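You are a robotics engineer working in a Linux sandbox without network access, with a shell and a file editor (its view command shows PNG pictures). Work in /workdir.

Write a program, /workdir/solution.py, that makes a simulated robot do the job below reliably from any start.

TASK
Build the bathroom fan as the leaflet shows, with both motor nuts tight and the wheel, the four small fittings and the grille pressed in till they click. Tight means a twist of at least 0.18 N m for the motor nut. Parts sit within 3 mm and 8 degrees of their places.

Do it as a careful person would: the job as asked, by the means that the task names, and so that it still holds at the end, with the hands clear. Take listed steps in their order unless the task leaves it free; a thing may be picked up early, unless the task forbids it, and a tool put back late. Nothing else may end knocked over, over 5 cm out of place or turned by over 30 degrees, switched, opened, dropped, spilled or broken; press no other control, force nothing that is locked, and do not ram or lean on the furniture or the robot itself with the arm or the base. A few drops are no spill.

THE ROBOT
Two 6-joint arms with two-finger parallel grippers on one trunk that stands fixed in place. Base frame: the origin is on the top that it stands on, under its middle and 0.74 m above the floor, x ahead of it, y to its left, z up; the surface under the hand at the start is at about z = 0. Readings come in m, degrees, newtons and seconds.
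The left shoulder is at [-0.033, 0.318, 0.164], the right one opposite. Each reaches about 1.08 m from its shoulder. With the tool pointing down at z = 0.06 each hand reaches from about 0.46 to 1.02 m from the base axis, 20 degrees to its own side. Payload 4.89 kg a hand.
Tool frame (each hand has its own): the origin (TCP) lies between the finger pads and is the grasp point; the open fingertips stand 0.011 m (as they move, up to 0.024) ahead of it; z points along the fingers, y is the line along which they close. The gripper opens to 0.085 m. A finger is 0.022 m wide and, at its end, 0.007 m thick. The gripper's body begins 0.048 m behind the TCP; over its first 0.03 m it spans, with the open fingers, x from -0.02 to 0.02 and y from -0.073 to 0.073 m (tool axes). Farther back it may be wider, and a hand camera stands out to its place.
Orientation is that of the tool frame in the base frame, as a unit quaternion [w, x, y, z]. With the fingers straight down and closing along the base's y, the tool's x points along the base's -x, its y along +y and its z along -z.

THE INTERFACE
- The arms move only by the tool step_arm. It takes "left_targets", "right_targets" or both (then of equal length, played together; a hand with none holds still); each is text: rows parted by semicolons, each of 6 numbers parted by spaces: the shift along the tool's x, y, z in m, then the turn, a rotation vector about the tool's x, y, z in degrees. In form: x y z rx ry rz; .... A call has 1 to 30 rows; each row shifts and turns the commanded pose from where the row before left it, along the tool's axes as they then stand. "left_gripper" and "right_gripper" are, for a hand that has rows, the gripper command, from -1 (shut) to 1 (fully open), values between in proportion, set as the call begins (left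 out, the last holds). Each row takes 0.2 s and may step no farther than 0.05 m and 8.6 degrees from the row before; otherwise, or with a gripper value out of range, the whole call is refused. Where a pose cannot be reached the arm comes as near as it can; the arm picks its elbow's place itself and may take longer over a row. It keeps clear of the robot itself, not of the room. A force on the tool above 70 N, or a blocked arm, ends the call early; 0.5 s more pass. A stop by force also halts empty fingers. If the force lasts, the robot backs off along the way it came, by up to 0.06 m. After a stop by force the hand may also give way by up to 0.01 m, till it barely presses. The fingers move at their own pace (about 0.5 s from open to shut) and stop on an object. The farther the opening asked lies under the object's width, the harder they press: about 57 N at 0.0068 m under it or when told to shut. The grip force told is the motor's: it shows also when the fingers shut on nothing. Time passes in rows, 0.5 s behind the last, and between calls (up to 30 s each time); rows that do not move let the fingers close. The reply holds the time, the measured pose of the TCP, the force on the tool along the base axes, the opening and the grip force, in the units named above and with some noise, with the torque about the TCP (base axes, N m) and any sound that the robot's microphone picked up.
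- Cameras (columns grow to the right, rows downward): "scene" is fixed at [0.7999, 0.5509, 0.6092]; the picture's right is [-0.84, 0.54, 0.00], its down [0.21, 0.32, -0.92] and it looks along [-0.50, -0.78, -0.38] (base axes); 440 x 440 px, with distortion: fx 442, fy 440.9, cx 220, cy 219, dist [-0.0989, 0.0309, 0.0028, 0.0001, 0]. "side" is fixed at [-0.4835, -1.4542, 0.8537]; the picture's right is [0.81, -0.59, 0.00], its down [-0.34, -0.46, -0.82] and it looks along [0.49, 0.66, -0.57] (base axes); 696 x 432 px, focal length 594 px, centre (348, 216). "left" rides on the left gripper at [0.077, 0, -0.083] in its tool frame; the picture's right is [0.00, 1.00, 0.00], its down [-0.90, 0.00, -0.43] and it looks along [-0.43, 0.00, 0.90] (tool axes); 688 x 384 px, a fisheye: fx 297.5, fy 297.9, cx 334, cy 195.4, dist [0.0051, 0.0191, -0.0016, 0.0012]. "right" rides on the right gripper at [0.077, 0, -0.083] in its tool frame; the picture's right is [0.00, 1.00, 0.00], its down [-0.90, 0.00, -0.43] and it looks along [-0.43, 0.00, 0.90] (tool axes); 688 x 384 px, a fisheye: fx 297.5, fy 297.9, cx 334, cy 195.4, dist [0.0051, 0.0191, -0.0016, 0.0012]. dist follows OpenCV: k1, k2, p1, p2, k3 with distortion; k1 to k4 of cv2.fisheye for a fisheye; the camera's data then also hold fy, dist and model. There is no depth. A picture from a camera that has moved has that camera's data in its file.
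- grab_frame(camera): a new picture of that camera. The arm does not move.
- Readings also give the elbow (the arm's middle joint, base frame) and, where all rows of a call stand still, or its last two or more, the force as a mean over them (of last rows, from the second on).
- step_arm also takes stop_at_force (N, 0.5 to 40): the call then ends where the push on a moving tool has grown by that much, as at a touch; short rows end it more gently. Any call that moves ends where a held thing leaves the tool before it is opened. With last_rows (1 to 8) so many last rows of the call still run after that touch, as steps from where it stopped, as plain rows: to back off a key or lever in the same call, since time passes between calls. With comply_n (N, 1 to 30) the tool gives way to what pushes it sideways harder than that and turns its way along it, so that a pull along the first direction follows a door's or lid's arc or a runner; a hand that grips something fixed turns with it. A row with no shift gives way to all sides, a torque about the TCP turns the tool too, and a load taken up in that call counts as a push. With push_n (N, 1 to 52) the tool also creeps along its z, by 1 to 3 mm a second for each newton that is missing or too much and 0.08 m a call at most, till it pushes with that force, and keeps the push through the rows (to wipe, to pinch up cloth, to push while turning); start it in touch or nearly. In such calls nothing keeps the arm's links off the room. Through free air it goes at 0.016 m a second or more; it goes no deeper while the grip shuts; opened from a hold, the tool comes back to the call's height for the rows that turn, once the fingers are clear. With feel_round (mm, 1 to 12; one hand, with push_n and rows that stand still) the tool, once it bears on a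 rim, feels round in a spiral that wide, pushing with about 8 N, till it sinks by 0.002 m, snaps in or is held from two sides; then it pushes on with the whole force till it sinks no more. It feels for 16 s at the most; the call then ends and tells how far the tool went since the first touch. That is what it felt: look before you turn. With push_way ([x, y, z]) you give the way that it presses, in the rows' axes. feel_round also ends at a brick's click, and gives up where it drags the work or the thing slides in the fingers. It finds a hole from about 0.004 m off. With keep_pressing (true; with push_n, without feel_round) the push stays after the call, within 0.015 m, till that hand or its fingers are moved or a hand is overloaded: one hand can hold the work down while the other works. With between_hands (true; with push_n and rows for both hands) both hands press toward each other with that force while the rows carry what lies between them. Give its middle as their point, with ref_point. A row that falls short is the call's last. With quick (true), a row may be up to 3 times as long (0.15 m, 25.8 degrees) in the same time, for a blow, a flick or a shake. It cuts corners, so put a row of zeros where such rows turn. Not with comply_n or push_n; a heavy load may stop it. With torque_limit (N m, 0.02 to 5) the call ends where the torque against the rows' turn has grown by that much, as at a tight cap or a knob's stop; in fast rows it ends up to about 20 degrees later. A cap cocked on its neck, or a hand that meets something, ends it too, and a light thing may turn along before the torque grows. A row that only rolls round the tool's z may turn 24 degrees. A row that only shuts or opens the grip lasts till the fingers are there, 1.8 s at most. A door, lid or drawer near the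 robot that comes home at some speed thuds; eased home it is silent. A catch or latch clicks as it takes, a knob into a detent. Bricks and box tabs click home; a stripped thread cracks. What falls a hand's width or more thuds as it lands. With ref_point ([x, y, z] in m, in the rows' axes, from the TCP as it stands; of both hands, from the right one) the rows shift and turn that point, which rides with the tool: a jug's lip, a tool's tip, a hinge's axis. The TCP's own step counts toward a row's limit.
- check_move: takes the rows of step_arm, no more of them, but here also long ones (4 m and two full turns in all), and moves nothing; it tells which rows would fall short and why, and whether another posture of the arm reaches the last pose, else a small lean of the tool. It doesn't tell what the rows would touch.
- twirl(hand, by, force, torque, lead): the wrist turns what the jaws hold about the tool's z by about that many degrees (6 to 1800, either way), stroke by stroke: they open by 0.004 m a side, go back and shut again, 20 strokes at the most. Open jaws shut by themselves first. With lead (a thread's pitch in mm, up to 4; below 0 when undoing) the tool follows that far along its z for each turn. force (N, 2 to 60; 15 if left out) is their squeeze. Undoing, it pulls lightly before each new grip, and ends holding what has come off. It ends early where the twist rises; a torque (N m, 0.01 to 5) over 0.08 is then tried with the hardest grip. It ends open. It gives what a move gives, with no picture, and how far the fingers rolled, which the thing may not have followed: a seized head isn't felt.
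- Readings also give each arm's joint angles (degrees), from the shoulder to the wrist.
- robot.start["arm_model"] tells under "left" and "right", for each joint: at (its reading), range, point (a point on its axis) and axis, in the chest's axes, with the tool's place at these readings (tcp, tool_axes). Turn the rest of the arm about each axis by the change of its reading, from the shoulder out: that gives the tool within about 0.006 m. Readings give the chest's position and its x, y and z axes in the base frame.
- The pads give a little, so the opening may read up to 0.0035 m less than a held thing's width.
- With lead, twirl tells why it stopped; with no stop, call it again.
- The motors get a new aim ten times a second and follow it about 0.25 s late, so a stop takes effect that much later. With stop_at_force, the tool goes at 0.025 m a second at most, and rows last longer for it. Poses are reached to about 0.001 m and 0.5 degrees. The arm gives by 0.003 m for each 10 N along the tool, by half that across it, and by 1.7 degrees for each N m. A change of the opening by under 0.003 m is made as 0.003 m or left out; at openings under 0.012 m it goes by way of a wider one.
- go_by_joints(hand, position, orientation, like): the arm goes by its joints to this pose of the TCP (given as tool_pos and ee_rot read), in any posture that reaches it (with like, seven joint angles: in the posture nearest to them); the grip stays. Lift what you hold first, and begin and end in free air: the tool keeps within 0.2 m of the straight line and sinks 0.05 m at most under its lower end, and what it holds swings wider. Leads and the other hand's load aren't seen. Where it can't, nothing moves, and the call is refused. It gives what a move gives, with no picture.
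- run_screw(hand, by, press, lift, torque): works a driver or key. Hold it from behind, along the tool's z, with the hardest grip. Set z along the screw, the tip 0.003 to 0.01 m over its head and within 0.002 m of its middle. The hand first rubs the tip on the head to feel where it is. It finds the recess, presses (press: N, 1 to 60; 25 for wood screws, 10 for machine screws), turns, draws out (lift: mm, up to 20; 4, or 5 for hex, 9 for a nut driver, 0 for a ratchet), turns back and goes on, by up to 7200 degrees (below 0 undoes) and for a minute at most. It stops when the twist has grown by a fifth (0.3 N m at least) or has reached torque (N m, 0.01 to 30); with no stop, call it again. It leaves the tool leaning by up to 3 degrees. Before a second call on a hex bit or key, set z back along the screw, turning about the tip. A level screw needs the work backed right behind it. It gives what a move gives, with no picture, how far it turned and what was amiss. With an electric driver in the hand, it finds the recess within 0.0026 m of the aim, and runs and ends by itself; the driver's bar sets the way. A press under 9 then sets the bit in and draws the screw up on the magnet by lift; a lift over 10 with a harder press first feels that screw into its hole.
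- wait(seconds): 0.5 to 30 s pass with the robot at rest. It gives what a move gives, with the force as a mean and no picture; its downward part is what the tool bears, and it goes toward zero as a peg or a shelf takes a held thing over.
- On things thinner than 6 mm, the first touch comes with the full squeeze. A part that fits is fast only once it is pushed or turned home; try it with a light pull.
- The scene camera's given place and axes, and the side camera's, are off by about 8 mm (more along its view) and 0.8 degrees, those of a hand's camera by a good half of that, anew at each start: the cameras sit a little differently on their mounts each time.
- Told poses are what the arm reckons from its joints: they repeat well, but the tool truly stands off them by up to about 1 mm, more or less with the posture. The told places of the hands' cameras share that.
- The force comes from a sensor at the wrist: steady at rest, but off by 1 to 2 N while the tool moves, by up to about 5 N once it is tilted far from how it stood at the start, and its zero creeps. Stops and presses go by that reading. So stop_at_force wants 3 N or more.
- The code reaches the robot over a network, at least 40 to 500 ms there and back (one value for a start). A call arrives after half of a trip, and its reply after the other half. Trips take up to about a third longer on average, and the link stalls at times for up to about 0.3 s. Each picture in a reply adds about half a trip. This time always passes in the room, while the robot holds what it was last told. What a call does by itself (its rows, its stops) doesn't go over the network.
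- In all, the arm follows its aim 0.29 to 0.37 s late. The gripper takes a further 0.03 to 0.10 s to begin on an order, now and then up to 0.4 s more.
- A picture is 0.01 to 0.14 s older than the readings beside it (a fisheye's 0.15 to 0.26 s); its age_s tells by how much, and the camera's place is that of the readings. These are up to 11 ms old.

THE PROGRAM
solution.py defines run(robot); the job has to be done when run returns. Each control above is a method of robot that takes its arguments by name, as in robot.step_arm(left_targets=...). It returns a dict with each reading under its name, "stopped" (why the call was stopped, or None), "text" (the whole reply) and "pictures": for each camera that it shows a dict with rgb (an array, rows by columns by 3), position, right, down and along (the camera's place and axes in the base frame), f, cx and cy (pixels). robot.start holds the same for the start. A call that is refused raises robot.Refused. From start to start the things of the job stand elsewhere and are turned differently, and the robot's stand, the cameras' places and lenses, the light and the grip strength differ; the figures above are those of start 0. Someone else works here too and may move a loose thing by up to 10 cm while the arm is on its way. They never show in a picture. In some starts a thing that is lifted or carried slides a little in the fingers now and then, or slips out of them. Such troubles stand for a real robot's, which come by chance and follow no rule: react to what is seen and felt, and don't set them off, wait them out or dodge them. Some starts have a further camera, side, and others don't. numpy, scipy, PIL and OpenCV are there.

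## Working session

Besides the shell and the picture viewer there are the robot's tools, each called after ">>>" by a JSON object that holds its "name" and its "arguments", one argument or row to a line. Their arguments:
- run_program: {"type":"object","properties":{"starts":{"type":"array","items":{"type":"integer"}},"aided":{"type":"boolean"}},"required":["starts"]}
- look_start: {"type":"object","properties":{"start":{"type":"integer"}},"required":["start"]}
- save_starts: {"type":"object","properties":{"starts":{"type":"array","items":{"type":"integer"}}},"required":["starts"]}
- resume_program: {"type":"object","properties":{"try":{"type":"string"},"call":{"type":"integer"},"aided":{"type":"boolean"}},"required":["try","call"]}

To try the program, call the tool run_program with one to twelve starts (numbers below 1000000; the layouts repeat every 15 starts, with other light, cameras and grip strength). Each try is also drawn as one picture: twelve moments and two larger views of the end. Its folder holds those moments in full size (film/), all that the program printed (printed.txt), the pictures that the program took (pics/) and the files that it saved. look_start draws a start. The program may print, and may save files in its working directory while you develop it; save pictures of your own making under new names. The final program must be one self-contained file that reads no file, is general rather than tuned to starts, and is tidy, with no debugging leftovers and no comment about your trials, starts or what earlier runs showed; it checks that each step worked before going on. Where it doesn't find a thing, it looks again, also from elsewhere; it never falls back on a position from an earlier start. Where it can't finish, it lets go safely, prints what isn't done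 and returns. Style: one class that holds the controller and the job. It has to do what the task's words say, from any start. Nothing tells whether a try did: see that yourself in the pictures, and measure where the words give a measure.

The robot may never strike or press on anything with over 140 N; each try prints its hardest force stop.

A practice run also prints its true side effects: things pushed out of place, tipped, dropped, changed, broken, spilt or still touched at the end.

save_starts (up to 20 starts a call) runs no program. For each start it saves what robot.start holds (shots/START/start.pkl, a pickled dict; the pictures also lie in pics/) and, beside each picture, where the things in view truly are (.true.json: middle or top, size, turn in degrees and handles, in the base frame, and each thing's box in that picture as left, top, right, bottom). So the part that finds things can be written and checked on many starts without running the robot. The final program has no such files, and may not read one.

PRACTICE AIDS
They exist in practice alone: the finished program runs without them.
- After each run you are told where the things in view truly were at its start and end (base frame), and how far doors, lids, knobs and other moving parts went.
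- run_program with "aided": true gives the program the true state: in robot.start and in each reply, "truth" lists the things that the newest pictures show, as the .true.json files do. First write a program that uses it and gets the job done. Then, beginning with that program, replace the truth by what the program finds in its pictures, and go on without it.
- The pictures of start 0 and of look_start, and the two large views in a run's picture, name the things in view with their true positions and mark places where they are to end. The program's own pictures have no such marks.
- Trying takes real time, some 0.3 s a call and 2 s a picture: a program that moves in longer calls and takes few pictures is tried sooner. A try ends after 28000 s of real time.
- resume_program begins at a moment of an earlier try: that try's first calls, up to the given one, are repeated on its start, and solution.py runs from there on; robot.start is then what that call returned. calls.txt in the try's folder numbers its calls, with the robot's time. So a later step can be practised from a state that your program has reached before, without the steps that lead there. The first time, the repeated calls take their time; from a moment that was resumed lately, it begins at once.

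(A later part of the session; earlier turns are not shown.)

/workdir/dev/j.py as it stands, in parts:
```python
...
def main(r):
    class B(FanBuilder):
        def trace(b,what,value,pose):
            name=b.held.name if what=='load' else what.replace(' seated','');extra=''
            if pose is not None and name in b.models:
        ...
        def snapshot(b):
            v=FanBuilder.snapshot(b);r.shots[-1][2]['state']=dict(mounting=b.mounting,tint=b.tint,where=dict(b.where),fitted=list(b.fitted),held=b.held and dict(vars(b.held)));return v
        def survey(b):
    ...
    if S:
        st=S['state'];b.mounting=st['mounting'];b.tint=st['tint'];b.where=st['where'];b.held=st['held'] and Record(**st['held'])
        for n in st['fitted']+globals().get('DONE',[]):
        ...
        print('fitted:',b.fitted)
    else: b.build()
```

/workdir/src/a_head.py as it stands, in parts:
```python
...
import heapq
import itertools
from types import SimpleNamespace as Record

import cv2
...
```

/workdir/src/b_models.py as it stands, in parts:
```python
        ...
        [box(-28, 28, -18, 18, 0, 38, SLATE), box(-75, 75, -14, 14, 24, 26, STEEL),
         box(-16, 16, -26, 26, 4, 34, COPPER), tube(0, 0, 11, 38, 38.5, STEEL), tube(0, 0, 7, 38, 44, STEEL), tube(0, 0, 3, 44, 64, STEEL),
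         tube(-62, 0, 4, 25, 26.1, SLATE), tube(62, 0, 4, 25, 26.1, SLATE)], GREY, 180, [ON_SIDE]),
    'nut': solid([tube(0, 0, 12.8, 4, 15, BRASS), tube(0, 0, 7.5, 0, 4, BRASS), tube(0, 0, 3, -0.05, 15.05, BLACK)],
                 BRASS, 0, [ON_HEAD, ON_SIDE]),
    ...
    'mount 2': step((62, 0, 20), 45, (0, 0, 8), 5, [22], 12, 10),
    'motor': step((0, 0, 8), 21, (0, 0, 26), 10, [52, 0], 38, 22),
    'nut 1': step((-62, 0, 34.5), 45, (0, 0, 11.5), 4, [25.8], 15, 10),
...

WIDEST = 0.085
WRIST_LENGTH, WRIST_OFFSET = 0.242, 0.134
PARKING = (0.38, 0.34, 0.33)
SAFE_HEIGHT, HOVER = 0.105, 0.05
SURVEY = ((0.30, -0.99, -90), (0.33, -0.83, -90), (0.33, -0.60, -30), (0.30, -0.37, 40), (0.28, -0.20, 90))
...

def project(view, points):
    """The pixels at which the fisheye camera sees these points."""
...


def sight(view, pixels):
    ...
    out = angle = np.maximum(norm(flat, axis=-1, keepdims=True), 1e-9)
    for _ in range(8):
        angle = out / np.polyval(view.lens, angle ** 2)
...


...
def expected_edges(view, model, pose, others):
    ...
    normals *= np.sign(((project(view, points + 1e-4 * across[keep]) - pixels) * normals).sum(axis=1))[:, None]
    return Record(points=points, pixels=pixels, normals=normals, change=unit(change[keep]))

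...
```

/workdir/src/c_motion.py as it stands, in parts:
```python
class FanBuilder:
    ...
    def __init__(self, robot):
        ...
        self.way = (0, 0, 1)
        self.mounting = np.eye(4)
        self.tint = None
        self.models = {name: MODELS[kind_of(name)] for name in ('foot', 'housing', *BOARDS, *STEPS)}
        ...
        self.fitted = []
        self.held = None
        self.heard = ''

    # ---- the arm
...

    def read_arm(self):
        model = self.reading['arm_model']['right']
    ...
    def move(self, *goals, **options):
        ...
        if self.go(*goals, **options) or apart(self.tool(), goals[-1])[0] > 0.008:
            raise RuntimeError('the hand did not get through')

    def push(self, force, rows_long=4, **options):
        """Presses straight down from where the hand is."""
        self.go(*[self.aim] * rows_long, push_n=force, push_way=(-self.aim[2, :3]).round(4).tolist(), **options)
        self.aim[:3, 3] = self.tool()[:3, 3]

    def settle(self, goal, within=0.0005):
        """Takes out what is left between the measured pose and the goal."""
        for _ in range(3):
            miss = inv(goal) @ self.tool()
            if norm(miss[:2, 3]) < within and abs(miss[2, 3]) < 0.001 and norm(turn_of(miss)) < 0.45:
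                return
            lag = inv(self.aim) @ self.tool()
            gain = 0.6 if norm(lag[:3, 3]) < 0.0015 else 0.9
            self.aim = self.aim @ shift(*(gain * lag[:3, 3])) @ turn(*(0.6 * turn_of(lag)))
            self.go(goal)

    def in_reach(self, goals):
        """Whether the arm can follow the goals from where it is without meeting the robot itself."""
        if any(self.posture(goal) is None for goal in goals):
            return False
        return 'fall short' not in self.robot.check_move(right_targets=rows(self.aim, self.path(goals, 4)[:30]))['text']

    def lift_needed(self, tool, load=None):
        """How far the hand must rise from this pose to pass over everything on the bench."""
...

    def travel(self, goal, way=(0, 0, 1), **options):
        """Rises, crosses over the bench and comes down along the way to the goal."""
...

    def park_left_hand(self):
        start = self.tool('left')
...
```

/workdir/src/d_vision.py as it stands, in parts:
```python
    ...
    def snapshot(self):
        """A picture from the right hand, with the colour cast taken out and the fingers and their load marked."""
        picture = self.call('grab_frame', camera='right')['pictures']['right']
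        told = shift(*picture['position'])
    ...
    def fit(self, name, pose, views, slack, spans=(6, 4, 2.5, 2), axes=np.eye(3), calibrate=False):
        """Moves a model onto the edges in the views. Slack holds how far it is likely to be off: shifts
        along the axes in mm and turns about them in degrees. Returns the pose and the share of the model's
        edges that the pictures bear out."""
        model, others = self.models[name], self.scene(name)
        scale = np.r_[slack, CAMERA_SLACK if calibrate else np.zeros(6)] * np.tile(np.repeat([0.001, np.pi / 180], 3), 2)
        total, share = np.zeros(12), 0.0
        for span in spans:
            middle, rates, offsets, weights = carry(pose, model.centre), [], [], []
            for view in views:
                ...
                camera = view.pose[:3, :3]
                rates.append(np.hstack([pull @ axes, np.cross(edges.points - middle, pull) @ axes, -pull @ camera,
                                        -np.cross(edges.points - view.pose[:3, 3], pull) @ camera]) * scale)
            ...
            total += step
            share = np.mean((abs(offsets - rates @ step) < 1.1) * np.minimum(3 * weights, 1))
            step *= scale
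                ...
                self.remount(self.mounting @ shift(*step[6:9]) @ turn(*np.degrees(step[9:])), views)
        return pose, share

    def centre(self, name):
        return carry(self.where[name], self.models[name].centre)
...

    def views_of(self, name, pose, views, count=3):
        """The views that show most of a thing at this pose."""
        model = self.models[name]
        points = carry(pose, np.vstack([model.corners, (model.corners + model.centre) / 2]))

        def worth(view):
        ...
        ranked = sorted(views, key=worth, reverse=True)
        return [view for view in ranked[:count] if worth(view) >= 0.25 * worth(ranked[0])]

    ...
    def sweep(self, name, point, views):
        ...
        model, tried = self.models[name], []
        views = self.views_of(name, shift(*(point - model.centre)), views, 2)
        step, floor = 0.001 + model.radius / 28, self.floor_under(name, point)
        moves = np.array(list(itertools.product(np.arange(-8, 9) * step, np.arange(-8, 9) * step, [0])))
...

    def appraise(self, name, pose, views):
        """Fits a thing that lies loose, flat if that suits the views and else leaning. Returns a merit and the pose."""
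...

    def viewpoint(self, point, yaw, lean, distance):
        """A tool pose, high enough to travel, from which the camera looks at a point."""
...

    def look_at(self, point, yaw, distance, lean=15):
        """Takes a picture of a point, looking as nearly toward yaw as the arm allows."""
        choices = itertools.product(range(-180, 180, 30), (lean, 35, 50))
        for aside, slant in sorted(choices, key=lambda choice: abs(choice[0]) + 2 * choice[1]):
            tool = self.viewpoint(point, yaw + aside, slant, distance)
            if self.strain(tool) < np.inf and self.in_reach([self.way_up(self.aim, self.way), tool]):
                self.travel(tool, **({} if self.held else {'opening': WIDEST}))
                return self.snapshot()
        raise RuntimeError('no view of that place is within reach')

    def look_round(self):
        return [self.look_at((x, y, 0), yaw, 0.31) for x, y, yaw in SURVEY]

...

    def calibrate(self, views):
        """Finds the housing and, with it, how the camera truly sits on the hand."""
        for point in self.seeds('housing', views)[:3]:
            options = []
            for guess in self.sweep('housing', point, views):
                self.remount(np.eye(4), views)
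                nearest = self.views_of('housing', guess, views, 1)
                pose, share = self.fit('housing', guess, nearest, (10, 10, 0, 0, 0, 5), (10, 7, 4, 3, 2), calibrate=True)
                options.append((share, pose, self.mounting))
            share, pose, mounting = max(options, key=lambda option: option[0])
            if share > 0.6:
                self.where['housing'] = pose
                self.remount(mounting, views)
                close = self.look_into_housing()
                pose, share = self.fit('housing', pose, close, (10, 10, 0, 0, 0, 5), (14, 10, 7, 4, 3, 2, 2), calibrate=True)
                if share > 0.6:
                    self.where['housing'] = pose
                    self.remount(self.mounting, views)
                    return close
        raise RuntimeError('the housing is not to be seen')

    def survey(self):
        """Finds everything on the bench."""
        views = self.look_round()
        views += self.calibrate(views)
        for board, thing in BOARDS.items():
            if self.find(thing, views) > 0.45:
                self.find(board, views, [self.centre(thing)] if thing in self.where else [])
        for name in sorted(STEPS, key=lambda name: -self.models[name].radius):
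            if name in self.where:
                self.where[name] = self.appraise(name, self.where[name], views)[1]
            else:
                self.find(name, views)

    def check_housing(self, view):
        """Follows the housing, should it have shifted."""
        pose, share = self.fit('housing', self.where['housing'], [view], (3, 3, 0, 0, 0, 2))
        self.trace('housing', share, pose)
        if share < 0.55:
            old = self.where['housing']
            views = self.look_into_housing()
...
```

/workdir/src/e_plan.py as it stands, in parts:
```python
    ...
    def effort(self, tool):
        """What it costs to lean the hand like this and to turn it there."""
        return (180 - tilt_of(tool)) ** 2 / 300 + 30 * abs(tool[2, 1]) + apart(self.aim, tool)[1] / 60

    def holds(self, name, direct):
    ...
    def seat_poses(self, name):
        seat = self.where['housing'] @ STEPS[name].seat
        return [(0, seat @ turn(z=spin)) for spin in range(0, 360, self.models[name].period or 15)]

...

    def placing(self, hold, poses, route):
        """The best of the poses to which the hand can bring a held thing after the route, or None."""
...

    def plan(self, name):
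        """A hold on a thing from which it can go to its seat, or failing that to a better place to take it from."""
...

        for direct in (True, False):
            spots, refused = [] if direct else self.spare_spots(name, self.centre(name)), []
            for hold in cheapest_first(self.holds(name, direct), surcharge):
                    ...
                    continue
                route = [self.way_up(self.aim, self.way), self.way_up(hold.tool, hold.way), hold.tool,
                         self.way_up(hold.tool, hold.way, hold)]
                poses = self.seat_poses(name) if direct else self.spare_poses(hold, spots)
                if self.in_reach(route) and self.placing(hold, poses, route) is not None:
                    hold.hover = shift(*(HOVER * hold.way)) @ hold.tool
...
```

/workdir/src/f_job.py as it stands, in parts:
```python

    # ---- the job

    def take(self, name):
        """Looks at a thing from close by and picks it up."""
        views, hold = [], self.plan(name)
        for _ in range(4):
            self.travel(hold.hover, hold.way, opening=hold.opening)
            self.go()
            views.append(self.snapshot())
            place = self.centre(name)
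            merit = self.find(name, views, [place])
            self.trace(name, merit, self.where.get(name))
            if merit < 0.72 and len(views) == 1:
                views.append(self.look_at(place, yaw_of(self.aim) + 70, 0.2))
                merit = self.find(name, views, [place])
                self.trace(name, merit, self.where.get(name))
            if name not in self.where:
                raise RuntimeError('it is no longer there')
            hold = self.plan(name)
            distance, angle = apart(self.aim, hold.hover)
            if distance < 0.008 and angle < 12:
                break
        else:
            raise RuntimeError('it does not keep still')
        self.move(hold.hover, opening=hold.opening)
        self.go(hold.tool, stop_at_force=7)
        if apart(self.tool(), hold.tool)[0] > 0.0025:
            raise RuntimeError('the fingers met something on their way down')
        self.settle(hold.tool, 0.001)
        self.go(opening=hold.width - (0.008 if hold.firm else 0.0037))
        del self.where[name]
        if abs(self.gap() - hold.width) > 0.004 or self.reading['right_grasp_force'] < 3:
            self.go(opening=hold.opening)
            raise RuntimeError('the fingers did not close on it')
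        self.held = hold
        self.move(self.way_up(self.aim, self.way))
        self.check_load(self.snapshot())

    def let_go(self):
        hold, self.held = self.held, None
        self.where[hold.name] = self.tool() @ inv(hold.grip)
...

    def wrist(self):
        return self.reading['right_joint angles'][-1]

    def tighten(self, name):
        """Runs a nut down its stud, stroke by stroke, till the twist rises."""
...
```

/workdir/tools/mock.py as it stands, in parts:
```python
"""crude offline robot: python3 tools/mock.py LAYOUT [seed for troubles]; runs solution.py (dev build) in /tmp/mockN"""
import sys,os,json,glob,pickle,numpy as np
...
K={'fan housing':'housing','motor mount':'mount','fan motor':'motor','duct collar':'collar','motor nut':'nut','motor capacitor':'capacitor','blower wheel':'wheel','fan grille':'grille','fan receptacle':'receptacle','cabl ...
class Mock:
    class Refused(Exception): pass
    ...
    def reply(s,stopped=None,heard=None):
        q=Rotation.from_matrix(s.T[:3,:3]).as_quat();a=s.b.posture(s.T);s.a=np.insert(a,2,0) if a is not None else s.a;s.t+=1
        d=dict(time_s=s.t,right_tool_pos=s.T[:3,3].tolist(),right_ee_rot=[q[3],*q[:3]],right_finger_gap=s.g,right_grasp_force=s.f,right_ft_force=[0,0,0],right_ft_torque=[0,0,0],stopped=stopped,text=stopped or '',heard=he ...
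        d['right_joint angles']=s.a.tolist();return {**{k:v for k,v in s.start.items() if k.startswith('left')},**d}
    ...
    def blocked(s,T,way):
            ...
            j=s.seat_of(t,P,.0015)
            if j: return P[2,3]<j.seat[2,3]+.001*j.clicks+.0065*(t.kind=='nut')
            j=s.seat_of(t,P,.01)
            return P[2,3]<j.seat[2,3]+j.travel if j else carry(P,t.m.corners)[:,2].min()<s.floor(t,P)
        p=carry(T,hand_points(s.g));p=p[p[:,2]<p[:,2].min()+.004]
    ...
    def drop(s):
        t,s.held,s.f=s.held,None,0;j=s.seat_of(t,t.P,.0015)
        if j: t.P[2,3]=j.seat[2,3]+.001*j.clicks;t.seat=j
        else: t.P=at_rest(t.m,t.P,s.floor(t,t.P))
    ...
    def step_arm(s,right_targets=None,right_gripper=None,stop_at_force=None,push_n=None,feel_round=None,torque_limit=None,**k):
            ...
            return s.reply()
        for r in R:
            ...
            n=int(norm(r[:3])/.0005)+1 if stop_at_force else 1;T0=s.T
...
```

```bash
cd /workdir && cat > /tmp/e.py <<'EOF'
import sys;sys.path.insert(0,'/workdir/tools')
from sub import *
sub('src/a_head.py',"import itertools\n","import itertools\nimport time\n")
sub('src/b_models.py',"tube(0, 0, 12.8, 4, 15, BRASS), tube(0, 0, 7.5, 0, 4, BRASS), tube(0, 0, 3, -0.05","tube(0, 0, 12.2, 3.4, 15, BRASS), tube(0, 0, 7.5, 0, 3.4, BRASS), tube(0, 0, 2.9, -0.05")
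sub('src/b_models.py',"box(-16, 16, -26, 26, 4, 34, COPPER)","box(-15, 15, -25.5, 25.5, 8, 33.5, COPPER)")
sub('src/b_models.py',"[52, 0], 38, 22)","[52, 0], 38, 26)")
sub('src/b_models.py',"def project(view, points):",'''def camera_pose(picture):
    pose = shift(*picture['position'])
    pose[:3, :3] = Rotation.from_matrix(np.transpose([picture[axis] for axis in ('right', 'down', 'along')])).as_matrix()
    return pose


def project(view, points):''')
sub('src/b_models.py',"return Record(points=points, pixels=pixels, normals=normals, change=unit(change[keep]))",
"return Record(points=points, pixels=pixels, normals=normals, change=unit(change[keep]),\n                  leeway=np.maximum(1.1, 0.0006 * view.focal[0] / distance[keep]))")
sub('src/b_models.py',"WIDEST = 0.085\n","WIDEST = 0.085\nGIVE = 0.0003  # m that the arm yields to each newton\nTIGHT = 0.27  # N m, with a margin over the 0.18 that a nut needs\n")
# motion
sub('src/c_motion.py',"        self.mounting = np.eye(4)\n","        self.eye = inv(self.aim) @ camera_pose(robot.start['pictures']['right'])\n        self.mounting = np.eye(4)\n")
sub('src/c_motion.py',"        self.held = None\n        self.heard","        self.held = None\n        self.shunned = []\n        self.heard")
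between('src/c_motion.py',"    def push(self","    def in_reach",'''    def push(self, force, rows_long=4, **options):
        """Presses straight down from where the hand is."""
        self.go(*[self.aim] * rows_long, push_n=force, push_way=(-self.aim[2, :3]).round(4).tolist(), **options)
        self.aim[:3, 3] = self.tool()[:3, 3] - (0, 0, GIVE * self.reading['right_ft_force'][2])

    def roll(self, angle, **options):
        """Rolls the hand about its own axis and returns why it stopped early, or None."""
        count = int(abs(angle) / 23.5) + 1
        reply = self.call('step_arm', right_targets='; '.join([f'0 0 0 0 0 {angle / count:.3f}'] * count), **options)
        self.aim = self.tool() if reply['stopped'] else self.aim @ turn(z=angle)
        return reply['stopped']

    def settle(self, goal, within=0.0007):
        """Goes to a goal close by and takes out what is left between it and the measured pose."""
        for _ in range(3):
            miss, lag = inv(goal) @ self.tool(), inv(self.aim) @ self.tool()
            if norm(miss[:2, 3]) < within and abs(miss[2, 3]) < within + 0.0005 and norm(turn_of(miss)) < 0.6:
                return
            gain = 0.5 if norm(lag[:3, 3]) < 0.0015 else 0.8
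            self.aim = self.aim @ shift(*(gain * lag[:3, 3])) @ turn(*(0.6 * turn_of(lag)))
            self.go(goal)

''')
between('src/c_motion.py',"    def travel(self","    def park_left",'''    def rise(self):
        if self.lift_needed(self.aim) > 0.003:
            self.move(self.way_up(self.aim, self.way))

    def travel(self, goal, way=(0, 0, 1), **options):
        """Rises, crosses over the bench and comes down along the way to the goal."""
        distance, angle = apart(shift(z=goal[2, 3] - self.aim[2, 3]) @ self.aim, goal)
        if distance < 0.008 and angle < 12:
            self.move(goal, **options)
        else:
            self.rise()
            self.move(self.way_up(goal, way), goal, **options)
        self.way = way

''')
sub('src/c_motion.py',"""            raise RuntimeError('the hand did not get through')""","""            self.shunned.append(goals[-1])
            raise RuntimeError('the hand did not get through')""")
sub('src/c_motion.py',"    def read_arm","""    def wrist(self):
        return self.reading['right_joint angles'][-1]

    def read_arm""")
# vision
between('src/d_vision.py',"        picture = self.call('grab_frame'","                      centre=np","""        time.sleep(0.3)
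        picture = self.call('grab_frame', camera='right')['pictures']['right']
        told = camera_pose(picture)
        view = Record(image=picture['rgb'].astype(np.float32), told=told, tool=told @ inv(self.eye), gap=self.gap(),
""")
sub('src/d_vision.py','''Returns the pose and the share of the model's
        edges that the pictures bear out."""''','''Returns the pose, the count of the model's
        edge points in view and the share of them that the pictures bear out."""''')
sub('src/d_vision.py',"total, share = np.zeros(12), 0.0","total = np.zeros(12)")
sub('src/d_vision.py',"middle, rates, offsets, weights = carry(pose, model.centre), [], [], []","middle, terms = carry(pose, model.centre), []")
between('src/d_vision.py',"                rates.append(np.hstack","            for _ in range(8):","""                rates = np.hstack([pull @ axes, np.cross(edges.points - middle, pull) @ axes, -pull @ camera,
                                   -np.cross(edges.points - view.pose[:3, 3], pull) @ camera]) * scale
                terms.append((rates, *match_edges(view, edges, span), edges.leeway))
            if not terms:
                return Record(pose=pose, count=0, share=0.0)
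            (rates, offsets, weights, leeway), step = map(np.concatenate, zip(*terms)), np.zeros(12)
""")
sub('src/d_vision.py',"(abs(offsets - rates @ step) < 1.1)","(abs(offsets - rates @ step) < leeway)")
sub('src/d_vision.py',"        return pose, share\n\n    def centre","        return Record(pose=pose, count=len(offsets), share=share)\n\n    def centre")
sub('src/d_vision.py',"        views = self.views_of(name, shift(*(point - model.centre)), views, 2)\n","")
between('src/d_vision.py',"    def appraise","    def viewpoint",'''    def rate(self, name, found, views):
        """Adds to a fit its merit, for its edges and colours, and the weight of the evidence behind that."""
        colours = self.colour_match(name, found.pose, views)
        found.merit = found.share * min(1, colours / 0.4) + 0.2 * (colours - 0.6)
        found.weight = found.count * (found.merit - 0.5)
        return found

    def appraise(self, name, pose, views):
        """Fits a thing that lies loose: flat if that suits the views, and else leaning on something."""
        model = self.models[name]
        spans = (8, 6, 4, 2.5, 2) if model.radius > 0.05 else (5, 3.5, 2.5, 2)
        flat = at_rest(model, pose, self.floor_under(name, carry(pose, model.centre)))
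        found = self.fit(name, flat, views, (5, 5, 0, 0, 0, 8), spans)
        if 0.3 < found.share < 0.8 and len(views) > 1 and name in STEPS:
            loose = self.fit(name, pose, views, (5, 5, 5, 25, 25, 25), (6, 5, 4, 3, 2.5)).pose
            touching = raised(loose, -self.gaps(carry(loose, wireframe(model, model.centre, 0.003)[0]), 0.02, name).min())
            leaning = self.fit(name, touching, views, (3, 3, 0.5, 8, 8, 8), (4, 3, 2.5, 2))
            lying = at_rest(model, leaning.pose, carry(flat, model.corners)[:, 2].min())
            leaning.pose, leaning.share = respun(model, leaning.pose), leaning.share - 0.08
            distance, angle = apart(lying, leaning.pose)
            if leaning.share > found.share and (angle > 10 or distance > 0.004):
                found = leaning
        middle = carry(found.pose, model.centre)
        for other, place in self.where.items():
            rival = other != name and (name in BOARDS) == (other in BOARDS)
            if rival and distances(self.models[other], carry(inv(place), [middle])).min() < 0.3 * min(model.size):
                found.share = 0.0
        return self.rate(name, found, views)

    def find(self, name, views, points=None):
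        """Looks for a thing in the views, at the given points or wherever its colour shows. Notes its place
        and returns the merit of that."""
        self.where.pop(name, None)
        best = Record(merit=0.0)
        for point in (self.seeds(name, views) if points is None else points)[:6]:
            if best.merit < 0.75:
                near = self.views_of(name, point, views)
                options = [self.appraise(name, guess, near) for guess in self.sweep(name, point, near[:2])]
                best = max(best, max(options, key=lambda option: option.weight), key=lambda option: option.merit)
        if best.merit > 0.6:
            self.where[name] = best.pose
        return best.merit

''')
sub('src/d_vision.py','''    def views_of(self, name, pose, views, count=3):
        """The views that show most of a thing at this pose."""
        model = self.models[name]
        points = carry(pose, np.vstack([model.corners, (model.corners + model.centre) / 2]))
''','''    def views_of(self, name, point, views):
        """The few views that show most of a thing at this point, the best first."""
        model = self.models[name]
        points = point + np.vstack([model.corners - model.centre, (model.corners - model.centre) / 2])
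''')
sub('src/d_vision.py',"ranked[:count]","ranked[:3]")
between('src/d_vision.py',"    def look_at(self","    def look_round",'''    def look_at(self, point, yaw, distance, lean=15):
        """Takes a picture of a point, looking as nearly toward yaw as the arm allows."""
        self.rise()
        choices = itertools.product(range(-180, 180, 30), (lean, 35, 50))
        for aside, slant in sorted(choices, key=lambda choice: abs(choice[0]) + 2 * choice[1]):
            tool = self.viewpoint(point, yaw + aside, slant, distance)
            if self.strain(tool) < np.inf and self.in_reach([tool]):
                self.go(tool, opening=None if self.held else WIDEST)
                return self.snapshot()
        raise RuntimeError('no view of that place is within reach')

''')
between('src/d_vision.py',"    def calibrate(self",None,'''    def calibrate(self, views):
        """Finds the housing and, with it, how the camera truly sits on the hand."""
        for point in self.seeds('housing', views)[:3]:
            near, options = self.views_of('housing', point, views), []
            for guess in self.sweep('housing', point, near[:2]):
                self.remount(np.eye(4), near)
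                options.append((self.fit('housing', guess, near[:1], (10, 10, 0, 0, 0, 5), (10, 7, 4, 3, 2), calibrate=True),
                                self.mounting))
            found, mounting = max(options, key=lambda option: option[0].share)
            if found.share > 0.6:
                self.where['housing'] = found.pose
                self.remount(mounting, views)
                close = self.look_into_housing()
                found = self.fit('housing', found.pose, close, (10, 10, 0, 0, 0, 5), (14, 10, 7, 4, 3, 2, 2), calibrate=True)
                if found.share > 0.6:
                    self.where['housing'] = found.pose
                    self.remount(self.mounting, views)
                    return close
        raise RuntimeError('the housing is not to be seen')

    def take_stock(self, views):
        """Finds the boards, by what lies on them, and then the parts that are still loose."""
        for board, thing in BOARDS.items():
            if board not in self.where:
                self.find(board, views, self.seeds(thing, views))
        for name in sorted(set(STEPS) - set(self.fitted), key=lambda name: (-self.models[name].radius, name)):
            self.find(name, views)

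    def survey(self):
        views = self.look_round()
        self.take_stock(views + self.calibrate(views))

    def check_housing(self, view):
        """Follows the housing, should it have shifted."""
        found = self.fit('housing', self.where['housing'], [view], (3, 3, 0, 0, 0, 2))
        self.trace('housing', found.share, found.pose)
        if found.share < 0.45:
            old = self.where['housing']
            if self.find('housing', self.look_into_housing()) < 0.6:
                self.where['housing'] = old
            raise RuntimeError('the housing has moved')
        self.where['housing'] = found.pose

    def check_load(self, view):
        """Measures how the held thing sits in the fingers."""
        name, view = self.held.name, Record(**{**vars(view), 'load': None})
        self.mount_camera(view)
        pose, axes = view.tool @ inv(self.held.grip), view.tool[:3, :3]
        found = self.fit(name, pose, [view], (3, 0.7, 2, 0.5, 0.5, 0.5), (12, 8, 5, 3, 2), axes)
        self.trace('load', found.share, found.pose)
        if found.share < 0.7:
            turned = self.fit(name, pose, [view], (3, 0.7, 2, 0.5, 15, 0.5), (12, 10, 8, 5, 3, 2), axes)
            self.trace('load', turned.share, turned.pose)
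            if turned.share > found.share + 0.15:
                found = turned
        if found.share < 0.35:
            self.held.direct = False
        else:
            self.held.grip = inv(found.pose) @ view.tool

    def seat(self, name):
        return self.where['housing'] @ STEPS[name].seat

    def entered(self, name):
        """Whether a part, where it was last seen, has gone in at its seat."""
        offset = inv(self.seat(name)) @ self.where[name]
        return norm(offset[:2, 3]) < 0.004 and offset[2, 3] < STEPS[name].travel - 0.002 and tilt_of(offset) < 20

    def look_for(self, name, last):
        """Searches for a part that is not where it was: round its last place, in the housing, then everywhere."""
        def closer_looks(points):
            for point in points:
                yaw = self.polar(point)[0]
                yield [self.look_at(point * (1, 1, 0), yaw + aside, 0.24) for aside in (30, -50)]

        views = []
        for fresh in itertools.chain(closer_looks(last), (look() for look in (self.look_into_housing, self.look_round))):
            views += fresh
            merit = self.find(name, views)
            seat = raised(self.seat(name), STEPS[name].travel / 4)
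            near = self.views_of(name, carry(seat, self.models[name].centre), views)
            seated = self.rate(name, self.fit(name, seat, near, (1.5, 1.5, 4, 0, 0, 2), (8, 6, 4, 3, 2)), near)
            self.trace(name + ' sought', merit, self.where.get(name))
            self.trace(name + ' seated', seated.merit, seated.pose)
            if seated.merit > max(merit, 0.65):
                self.where[name] = seated.pose
            if name in self.where:
                return
        for fresh in closer_looks(self.seeds(name, views)[:4]):
            if self.find(name, fresh) > 0.6:
                return
        raise RuntimeError('it is not to be seen')
''')
# planning
sub('src/e_plan.py','''        """What it costs to lean the hand like this and to turn it there."""
        return (180 - tilt_of(tool)) ** 2 / 300 + 30 * abs(tool[2, 1]) + apart(self.aim, tool)[1] / 60
''','''        """What it costs to lean the hand like this, to turn it there and to repeat what has gone wrong."""
        repeats = sum(distance < 0.06 and angle < 25 for distance, angle in (apart(tool, other) for other in self.shunned))
        return (180 - tilt_of(tool)) ** 2 / 300 + 30 * abs(tool[2, 1]) + apart(self.aim, tool)[1] / 60 + 8 * repeats
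''')
sub('src/e_plan.py','''        seat = self.where['housing'] @ STEPS[name].seat
        return [(0, seat @ turn(z=spin))''','''        return [(0, self.seat(name) @ turn(z=spin))''')
between('src/e_plan.py',"    def placing(self","    def plan(self",'''    def best_reach(self, options, opening, name, route=(), load=None):
        """The best of some (cost, tool pose) options at a part that the hand can come down to after the route."""
        def surcharge(tool):
            cost = self.crowding(tool, opening, name)
            return cost + (cost < np.inf and self.strain(tool))

        options = [(cost + self.effort(tool) / 2, tool) for cost, tool in options]
        for tool in itertools.islice(cheapest_first(options, surcharge), 4):
            if self.in_reach([self.way_up(self.aim, self.way), *route, self.way_up(tool, load=load), tool]):
                return tool
        return None

    def placing(self, hold, poses, route=()):
        """The best of some (cost, pose) options to which a held part can be brought, or None."""
        tool = self.best_reach([(cost, pose @ hold.grip) for cost, pose in poses], hold.width + 0.008, hold.name, route, hold)
        return None if tool is None else tool @ inv(hold.grip)

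    def pressing(self, name):
        """A tool pose with the fingertips on top of a part that is fully home."""
        job, options = STEPS[name], []
        top = carry(self.seat(name), (*job.handle[:2], job.top))
        for yaw, lean in itertools.product(yaw_of(self.aim) + np.arange(0, 360, 15), range(0, 25, 5)):
            corners = pad_corners(hanging((0, 0, 0), yaw, lean), job.spread)
            options.append((lean, hanging(top - (corners[0] if lean else corners.mean(axis=0)), yaw, lean)))
        tool = self.best_reach(options, job.spread, name)
        if tool is None:
            raise RuntimeError('there is no room to press it')
        return tool

''')
sub('src/e_plan.py',"        for direct in (True, False):\n","        for direct in (True, False) if tilt_of(self.where[name]) < 3 else (False,):\n")
sub('src/e_plan.py','''                route = [self.way_up(self.aim, self.way), self.way_up(hold.tool, hold.way), hold.tool,
                         self.way_up(hold.tool, hold.way, hold)]''','''                route = [self.way_up(hold.tool, hold.way), hold.tool, self.way_up(hold.tool, hold.way, hold)]''')
sub('src/e_plan.py',"if self.in_reach(route) and self.placing","if self.in_reach([self.way_up(self.aim, self.way), *route]) and self.placing")
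open('/workdir/src/f_job.py','w').write('''
    # ---- the job

    def approach(self, name):
        """Brings the open hand over a part, as seen afresh from there, and returns the hold to take."""
        views, hold = [], self.plan(name)
        for _ in range(4):
            self.travel(hold.hover, hold.way, opening=hold.opening)
            views.append(self.snapshot())
            place = self.centre(name)
            merit = self.find(name, views, [place])
            self.trace(name, merit, self.where.get(name))
            if merit < 0.75 and len(views) == 1:
                views.append(self.look_at(place, yaw_of(self.aim) + 70, 0.2))
                merit = self.find(name, views, [place, *self.seeds(name, views)[:2]])
                self.trace(name, merit, self.where.get(name))
            if name not in self.where:
                raise RuntimeError('it is no longer there')
            hold = self.plan(name)
            distance, angle = apart(self.aim, hold.hover)
            if distance < 0.008 and angle < 12:
                return hold
        raise RuntimeError('it does not keep still')

    def take(self, name):
        hold = self.approach(name)
        self.move(hold.hover, opening=hold.opening)
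        self.go(hold.tool, stop_at_force=6)
        if apart(self.tool(), hold.tool)[0] > 0.0025:
            self.shunned.append(hold.tool)
            raise RuntimeError('the fingers met something on their way down')
        self.settle(hold.tool, 0.001)
        self.go(opening=hold.width - (0.008 if hold.firm else 0.0037))
        gripped = abs(self.gap() - hold.width) < 0.004 and self.reading['right_grasp_force'] > 3
        self.held = hold if gripped else None
        del self.where[name]
        if not gripped or self.go(shift(*0.008 * hold.way) @ self.aim, stop_at_force=10):
            self.held = None
            self.go(opening=hold.opening)
            self.shunned.append(hold.tool)
            raise RuntimeError('it does not come away in the fingers')
        self.rise()
        self.check_load(self.snapshot())

    def let_go(self):
        hold, self.held = self.held, None
        self.where[hold.name] = self.tool() @ inv(hold.grip)
        self.go(self.tool(), opening=hold.width + 0.008)

    def set_down(self):
        """Stands the held part on a bare patch."""
        hold = self.held
        pose = self.placing(hold, self.spare_poses(hold, self.spare_spots(hold.name, self.aim[:3, 3] * (1, 1, 0))))
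        if pose is None:
            raise RuntimeError('there is no room to set it down')
        tool = pose @ hold.grip
        self.travel(raised(tool, 0.025))
        self.go(raised(tool, -0.004), stop_at_force=3.5)
        if self.aim[2, 3] > tool[2, 3] + 0.008:
            self.shunned.append(tool)
            raise RuntimeError('something is in the way of setting it down')
        self.let_go()
        self.where[hold.name] = respun(self.models[hold.name], pose)
        self.rise()

    def insert(self, name):
        """Carries the held part to its seat, lowers it in and lets go."""
        job, hold = STEPS[name], self.held
        pose = self.placing(hold, self.seat_poses(name))
        if pose is None:
            hold.direct = False
            raise RuntimeError('this grip does not suit its seat')
        seat = inv(self.where['housing']) @ pose

        def tool_at(height, outward=0.005 * (name == 'collar')):
            return self.where['housing'] @ shift(x=outward) @ raised(seat, height) @ hold.grip

        def left():
            return (self.tool() @ inv(hold.grip))[2, 3] - job.seat[2, 3]

        self.travel(self.way_up(tool_at(0)))
        for lower in (False, True):
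            if lower and self.go(tool_at(job.travel + 0.006), stop_at_force=7):
                raise RuntimeError('it met something above its seat')
            view = self.snapshot()
            self.check_load(view)
            if name != 'grille':
                self.check_housing(view)
            if not hold.direct:
                raise RuntimeError('it sits askew in the fingers')
        self.settle(tool_at(job.travel + 0.006))
        self.heard = ''
        goal = tool_at(-0.003)
        if name == 'collar':
            if not self.go(tool_at(job.travel + 0.006, -0.005), stop_at_force=3):
                raise RuntimeError('it did not meet the wall')
            self.go(shift(*0.001 * self.where['housing'][:3, 0]) @ self.aim)
            goal = raised(self.aim, goal[2, 3] - self.aim[2, 3])
        self.go(goal, stop_at_force=5)
        if left() > 0.003:
            self.push(9)
        if left() > job.travel - 0.0025:
            self.push(20 if hold.firm else 9, 3, feel_round=4)
        self.trace('left', left(), None)
        if left() > job.travel - 0.0025:
            raise RuntimeError('it does not find its way in')
        self.let_go()

    def twist_home(self):
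        """Turns the gripped nut by small steps and tells whether the twist has risen to what is needed."""
        rest, twist = self.reading['right_ft_torque'][2], 0.0
        self.go(opening=0)
        for count in range(25):
            self.roll(3 if twist > 0.1 else 7)
            twist = self.reading['right_ft_torque'][2] - rest
            if twist > TIGHT or self.wrist() > 165 or (count > 10 and twist < 0.08):
                break
        return twist > TIGHT

    def tighten(self, name):
        """Runs a nut down its stud, stroke by stroke, till it is tight."""
        job, nut, stopped = STEPS[name], self.where[name], None
        width = job.widths[0]

        def round_nut(yaw):
            point = carry(self.seat(name), job.handle) + (0, 0, fingertip(width) - job.bite)
            return hanging(point + (0, 0, max(0, nut[2, 3] - job.seat[2, 3] - 0.0005)), yaw)

        if apart(self.aim, round_nut(yaw_of(self.aim)))[0] > 0.006:
            tool = round_nut(self.polar(nut[:3, 3])[0])
            self.travel(raised(tool, 0.02), opening=width + 0.008)
            if self.go(tool, stop_at_force=6):
                raise RuntimeError('the fingers do not get round it')
        for _ in range(16):
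            if not stopped or self.wrist() > 40:
                self.roll(-160 - self.wrist())
            self.settle(round_nut(yaw_of(self.aim)), 0.001)
            before = self.wrist()
            tight = stopped and self.twist_home()
            if not tight:
                self.go(opening=width - 0.003)
                if self.reading['right_grasp_force'] < 3:
                    raise RuntimeError('it is not on its stud')
                stopped = self.roll(160 - self.wrist(), torque_limit=0.09)
            nut = raised(nut, (before - self.wrist()) / 360000)
            self.go(opening=width + 0.005)
            if tight:
                self.where[name] = self.seat(name)
                return
        raise RuntimeError('it does not come tight')

    def press(self, name):
        """Sets the fingertips on a part and presses it home."""
        job, tool = STEPS[name], self.pressing(name)
        above = raised(tool, max(0, self.where[name][2, 3] - job.seat[2, 3]) + 0.008)
        if apart(self.aim, above)[1] < 25 and apart(self.aim, above)[0] < 0.05:
            self.move(raised(self.aim, above[2, 3] - self.aim[2, 3] + 0.003), above)
            self.go(opening=job.spread)
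        else:
            self.travel(above, opening=job.spread)
        if not self.go(raised(tool, -0.005), stop_at_force=5):
            raise RuntimeError('it is not on its seat')
        self.trace('touch', self.tool()[2, 3] - tool[2, 3], None)
        for force in (25, 40, 52) if job.clicks else (15,):
            if force < 30 or 'snap' not in self.heard:
                self.push(force, 5)
        height = self.tool()[2, 3] - tool[2, 3]
        self.trace('pressed', height, None)
        self.rise()
        if abs(height) > 0.0025 or (job.clicks and 'snap' not in self.heard):
            raise RuntimeError('it has not gone home')

    def join(self, name):
        """From now on the part belongs to the housing's model."""
        job, housing = STEPS[name], self.models['housing']
        found = self.fit(name, self.seat(name), [self.snapshot()], (2, 2, 0, 0, 0, 2))
        self.trace(name + ' seated', found.share, found.pose)
        del self.where[name]
        parts = [moved(part, job.seat[:3, 3]) for part in self.models[name].parts]
        self.models['housing'] = solid(housing.parts + parts, housing.colour, housing.period)
        self.fitted.append(name)

    def install(self, name):
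        """Does one step of the leaflet, trying again after a mishap."""
        last, self.shunned = [], []
        for _ in range(12):
            try:
                if not self.held and name not in self.where:
                    self.look_for(name, last)
                if not self.held and not self.entered(name):
                    last = [self.centre(name)]
                    self.take(name)
                if self.held and not self.held.direct:
                    self.set_down()
                    continue
                if self.held:
                    self.insert(name)
                last = [self.centre(name)]
                if kind_of(name) == 'nut':
                    self.tighten(name)
                self.press(name)
                self.join(name)
                return True
            except RuntimeError as trouble:
                print(f'{name}: {trouble}')
                self.trace(name + ' TROUBLE ' + str(trouble), 0, None)
                if 'fingers' in str(trouble):
                    last = [self.tool()[:3, 3]]
                self.where.pop(name, None)
                self.go(self.way_up(self.aim, self.way))
        return False

    def build(self):
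        self.park_left_hand()
        self.survey()
        for name in STEPS:
            if not self.install(name):
                break
        print('fitted:', self.fitted)
''')
sub('dev/j.py',"what.replace(' seated','')","what.replace(' seated','').replace(' sought','')")
sub('dev/j.py',"dict(mounting=b.mounting,","dict(eye=b.eye,mounting=b.mounting,")
sub('dev/j.py',"    b=B(r)\n","    if S: r.start['pictures']={'right':dict(position=[0,0,0],right=[1,0,0],down=[0,1,0],along=[0,0,1])}\n    b=B(r)\n")
sub('dev/j.py',"b.mounting=st['mounting'];","b.eye=st['eye'];b.mounting=st['mounting'];")
sub('dev/j.py',"    else: b.build()","""    elif 'ORDER' in globals():
        b.park_left_hand();b.survey()
        for n in ORDER:
            if not b.install(n) and b.held: b.set_down()
        print('not fitted:',[n for n in STEPS if n not in b.fitted])
    else: b.build()""")
sub('tools/off.py',"s.start=s.shots[0][2]; s.k=0","s.start={**s.shots[0][2],'pictures':{'right':s.shots[0][1]}}; s.k=0")
sub('tools/off.py',"def f3(","time=Record(sleep=lambda s:0,time=time.time)\ndef f3(")
sub('tools/mock.py',"class Mock:","import time as _t;time=Record(sleep=lambda s:0,process_time=_t.process_time)\nclass Mock:")
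sub('tools/mock.py',"        for r in R:\n","""        s.tz=0
        if s.held and s.held.kind=='nut' and not any(R[0][:5]) and R[0][5]>0:
            j=s.seat_of(s.held,s.held.P,.003);room=(s.held.P[2,3]-j.seat[2,3])*360000;a=sum(r[5] for r in R);b=min(a,max(room,0)) if torque_limit else a
            s.T=raised(s.T@turn(z=b),-b/360000);s.held.P=s.T@s.held.rel;s.tz=max(0,b-room)*.012;return s.reply('torque' if b<a else None)
        for r in R:
""")
sub('tools/mock.py',"right_ft_torque=[0,0,0]","right_ft_torque=[0,0,getattr(s,'tz',0)]")
sub('tools/mock.py',"if j: t.P[2,3]=j.seat[2,3]+.001*j.clicks;t.seat=j","if j: t.P[2,3]=min(t.P[2,3],j.seat[2,3]+.0065) if t.kind=='nut' else j.seat[2,3]+.001*j.clicks;t.seat=j")
sub('tools/mock.py',"if j: return P[2,3]<j.seat[2,3]","if j: return way[2]<-.5 and P[2,3]<j.seat[2,3]")
sub('tools/mock.py',"else carry(P,t.m.corners)[:,2].min()<s.floor(t,P)","else way[2]<-.5 and carry(P,t.m.corners)[:,2].min()<s.floor(t,P)")
for f in ('tools/shape.py','tools/zo.py'): sub(f,"P,s=b.fit(","P,s=(lambda f:(f.pose,f.share))(b.fit(")
sub('tools/shape.py',"slack,spans);e=","slack,spans));e=");sub('tools/zo.py',"(2,2,.5,0,0,1))","(2,2,.5,0,0,1)))")
sub('tools/ov.py',"b.where[k],s=b.fit(k,b.where[k],[v],(2,2,0,0,0,1));","f=b.fit(k,b.where[k],[v],(2,2,0,0,0,1));b.where[k],s=f.pose,f.share;")
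EOF
python3 /tmp/e.py && python3 build.py j && export OMP_NUM_THREADS=1 && (timeout 500 python3 tools/mock.py 4 2>&1 | tail & timeout 500 python3 tools/mock.py 7 2>&1 | tail; wait)
```

```text
nut 1: it does not come away in the fingers
nut 1: it does not come away in the fingers
fitted: ['mount 1', 'mount 2', 'motor', 'nut 1', 'nut 2', 'wheel', 'gland', 'receptacle', 'sensor', 'capacitor', 'collar', 'grille']
collar: it does not come away in the fingers
collar: it does not come away in the fingers
collar: it does not come away in the fingers
collar: it does not come away in the fingers
collar: it does not come away in the fingers
collar: it does not come away in the fingers
collar: it does not come away in the fingers
collar: it does not come away in the fingers
collar: it does not come away in the fingers
fitted: ['mount 1', 'mount 2', 'motor', 'nut 1', 'nut 2', 'wheel', 'gland', 'receptacle', 'sensor', 'capacitor']
```

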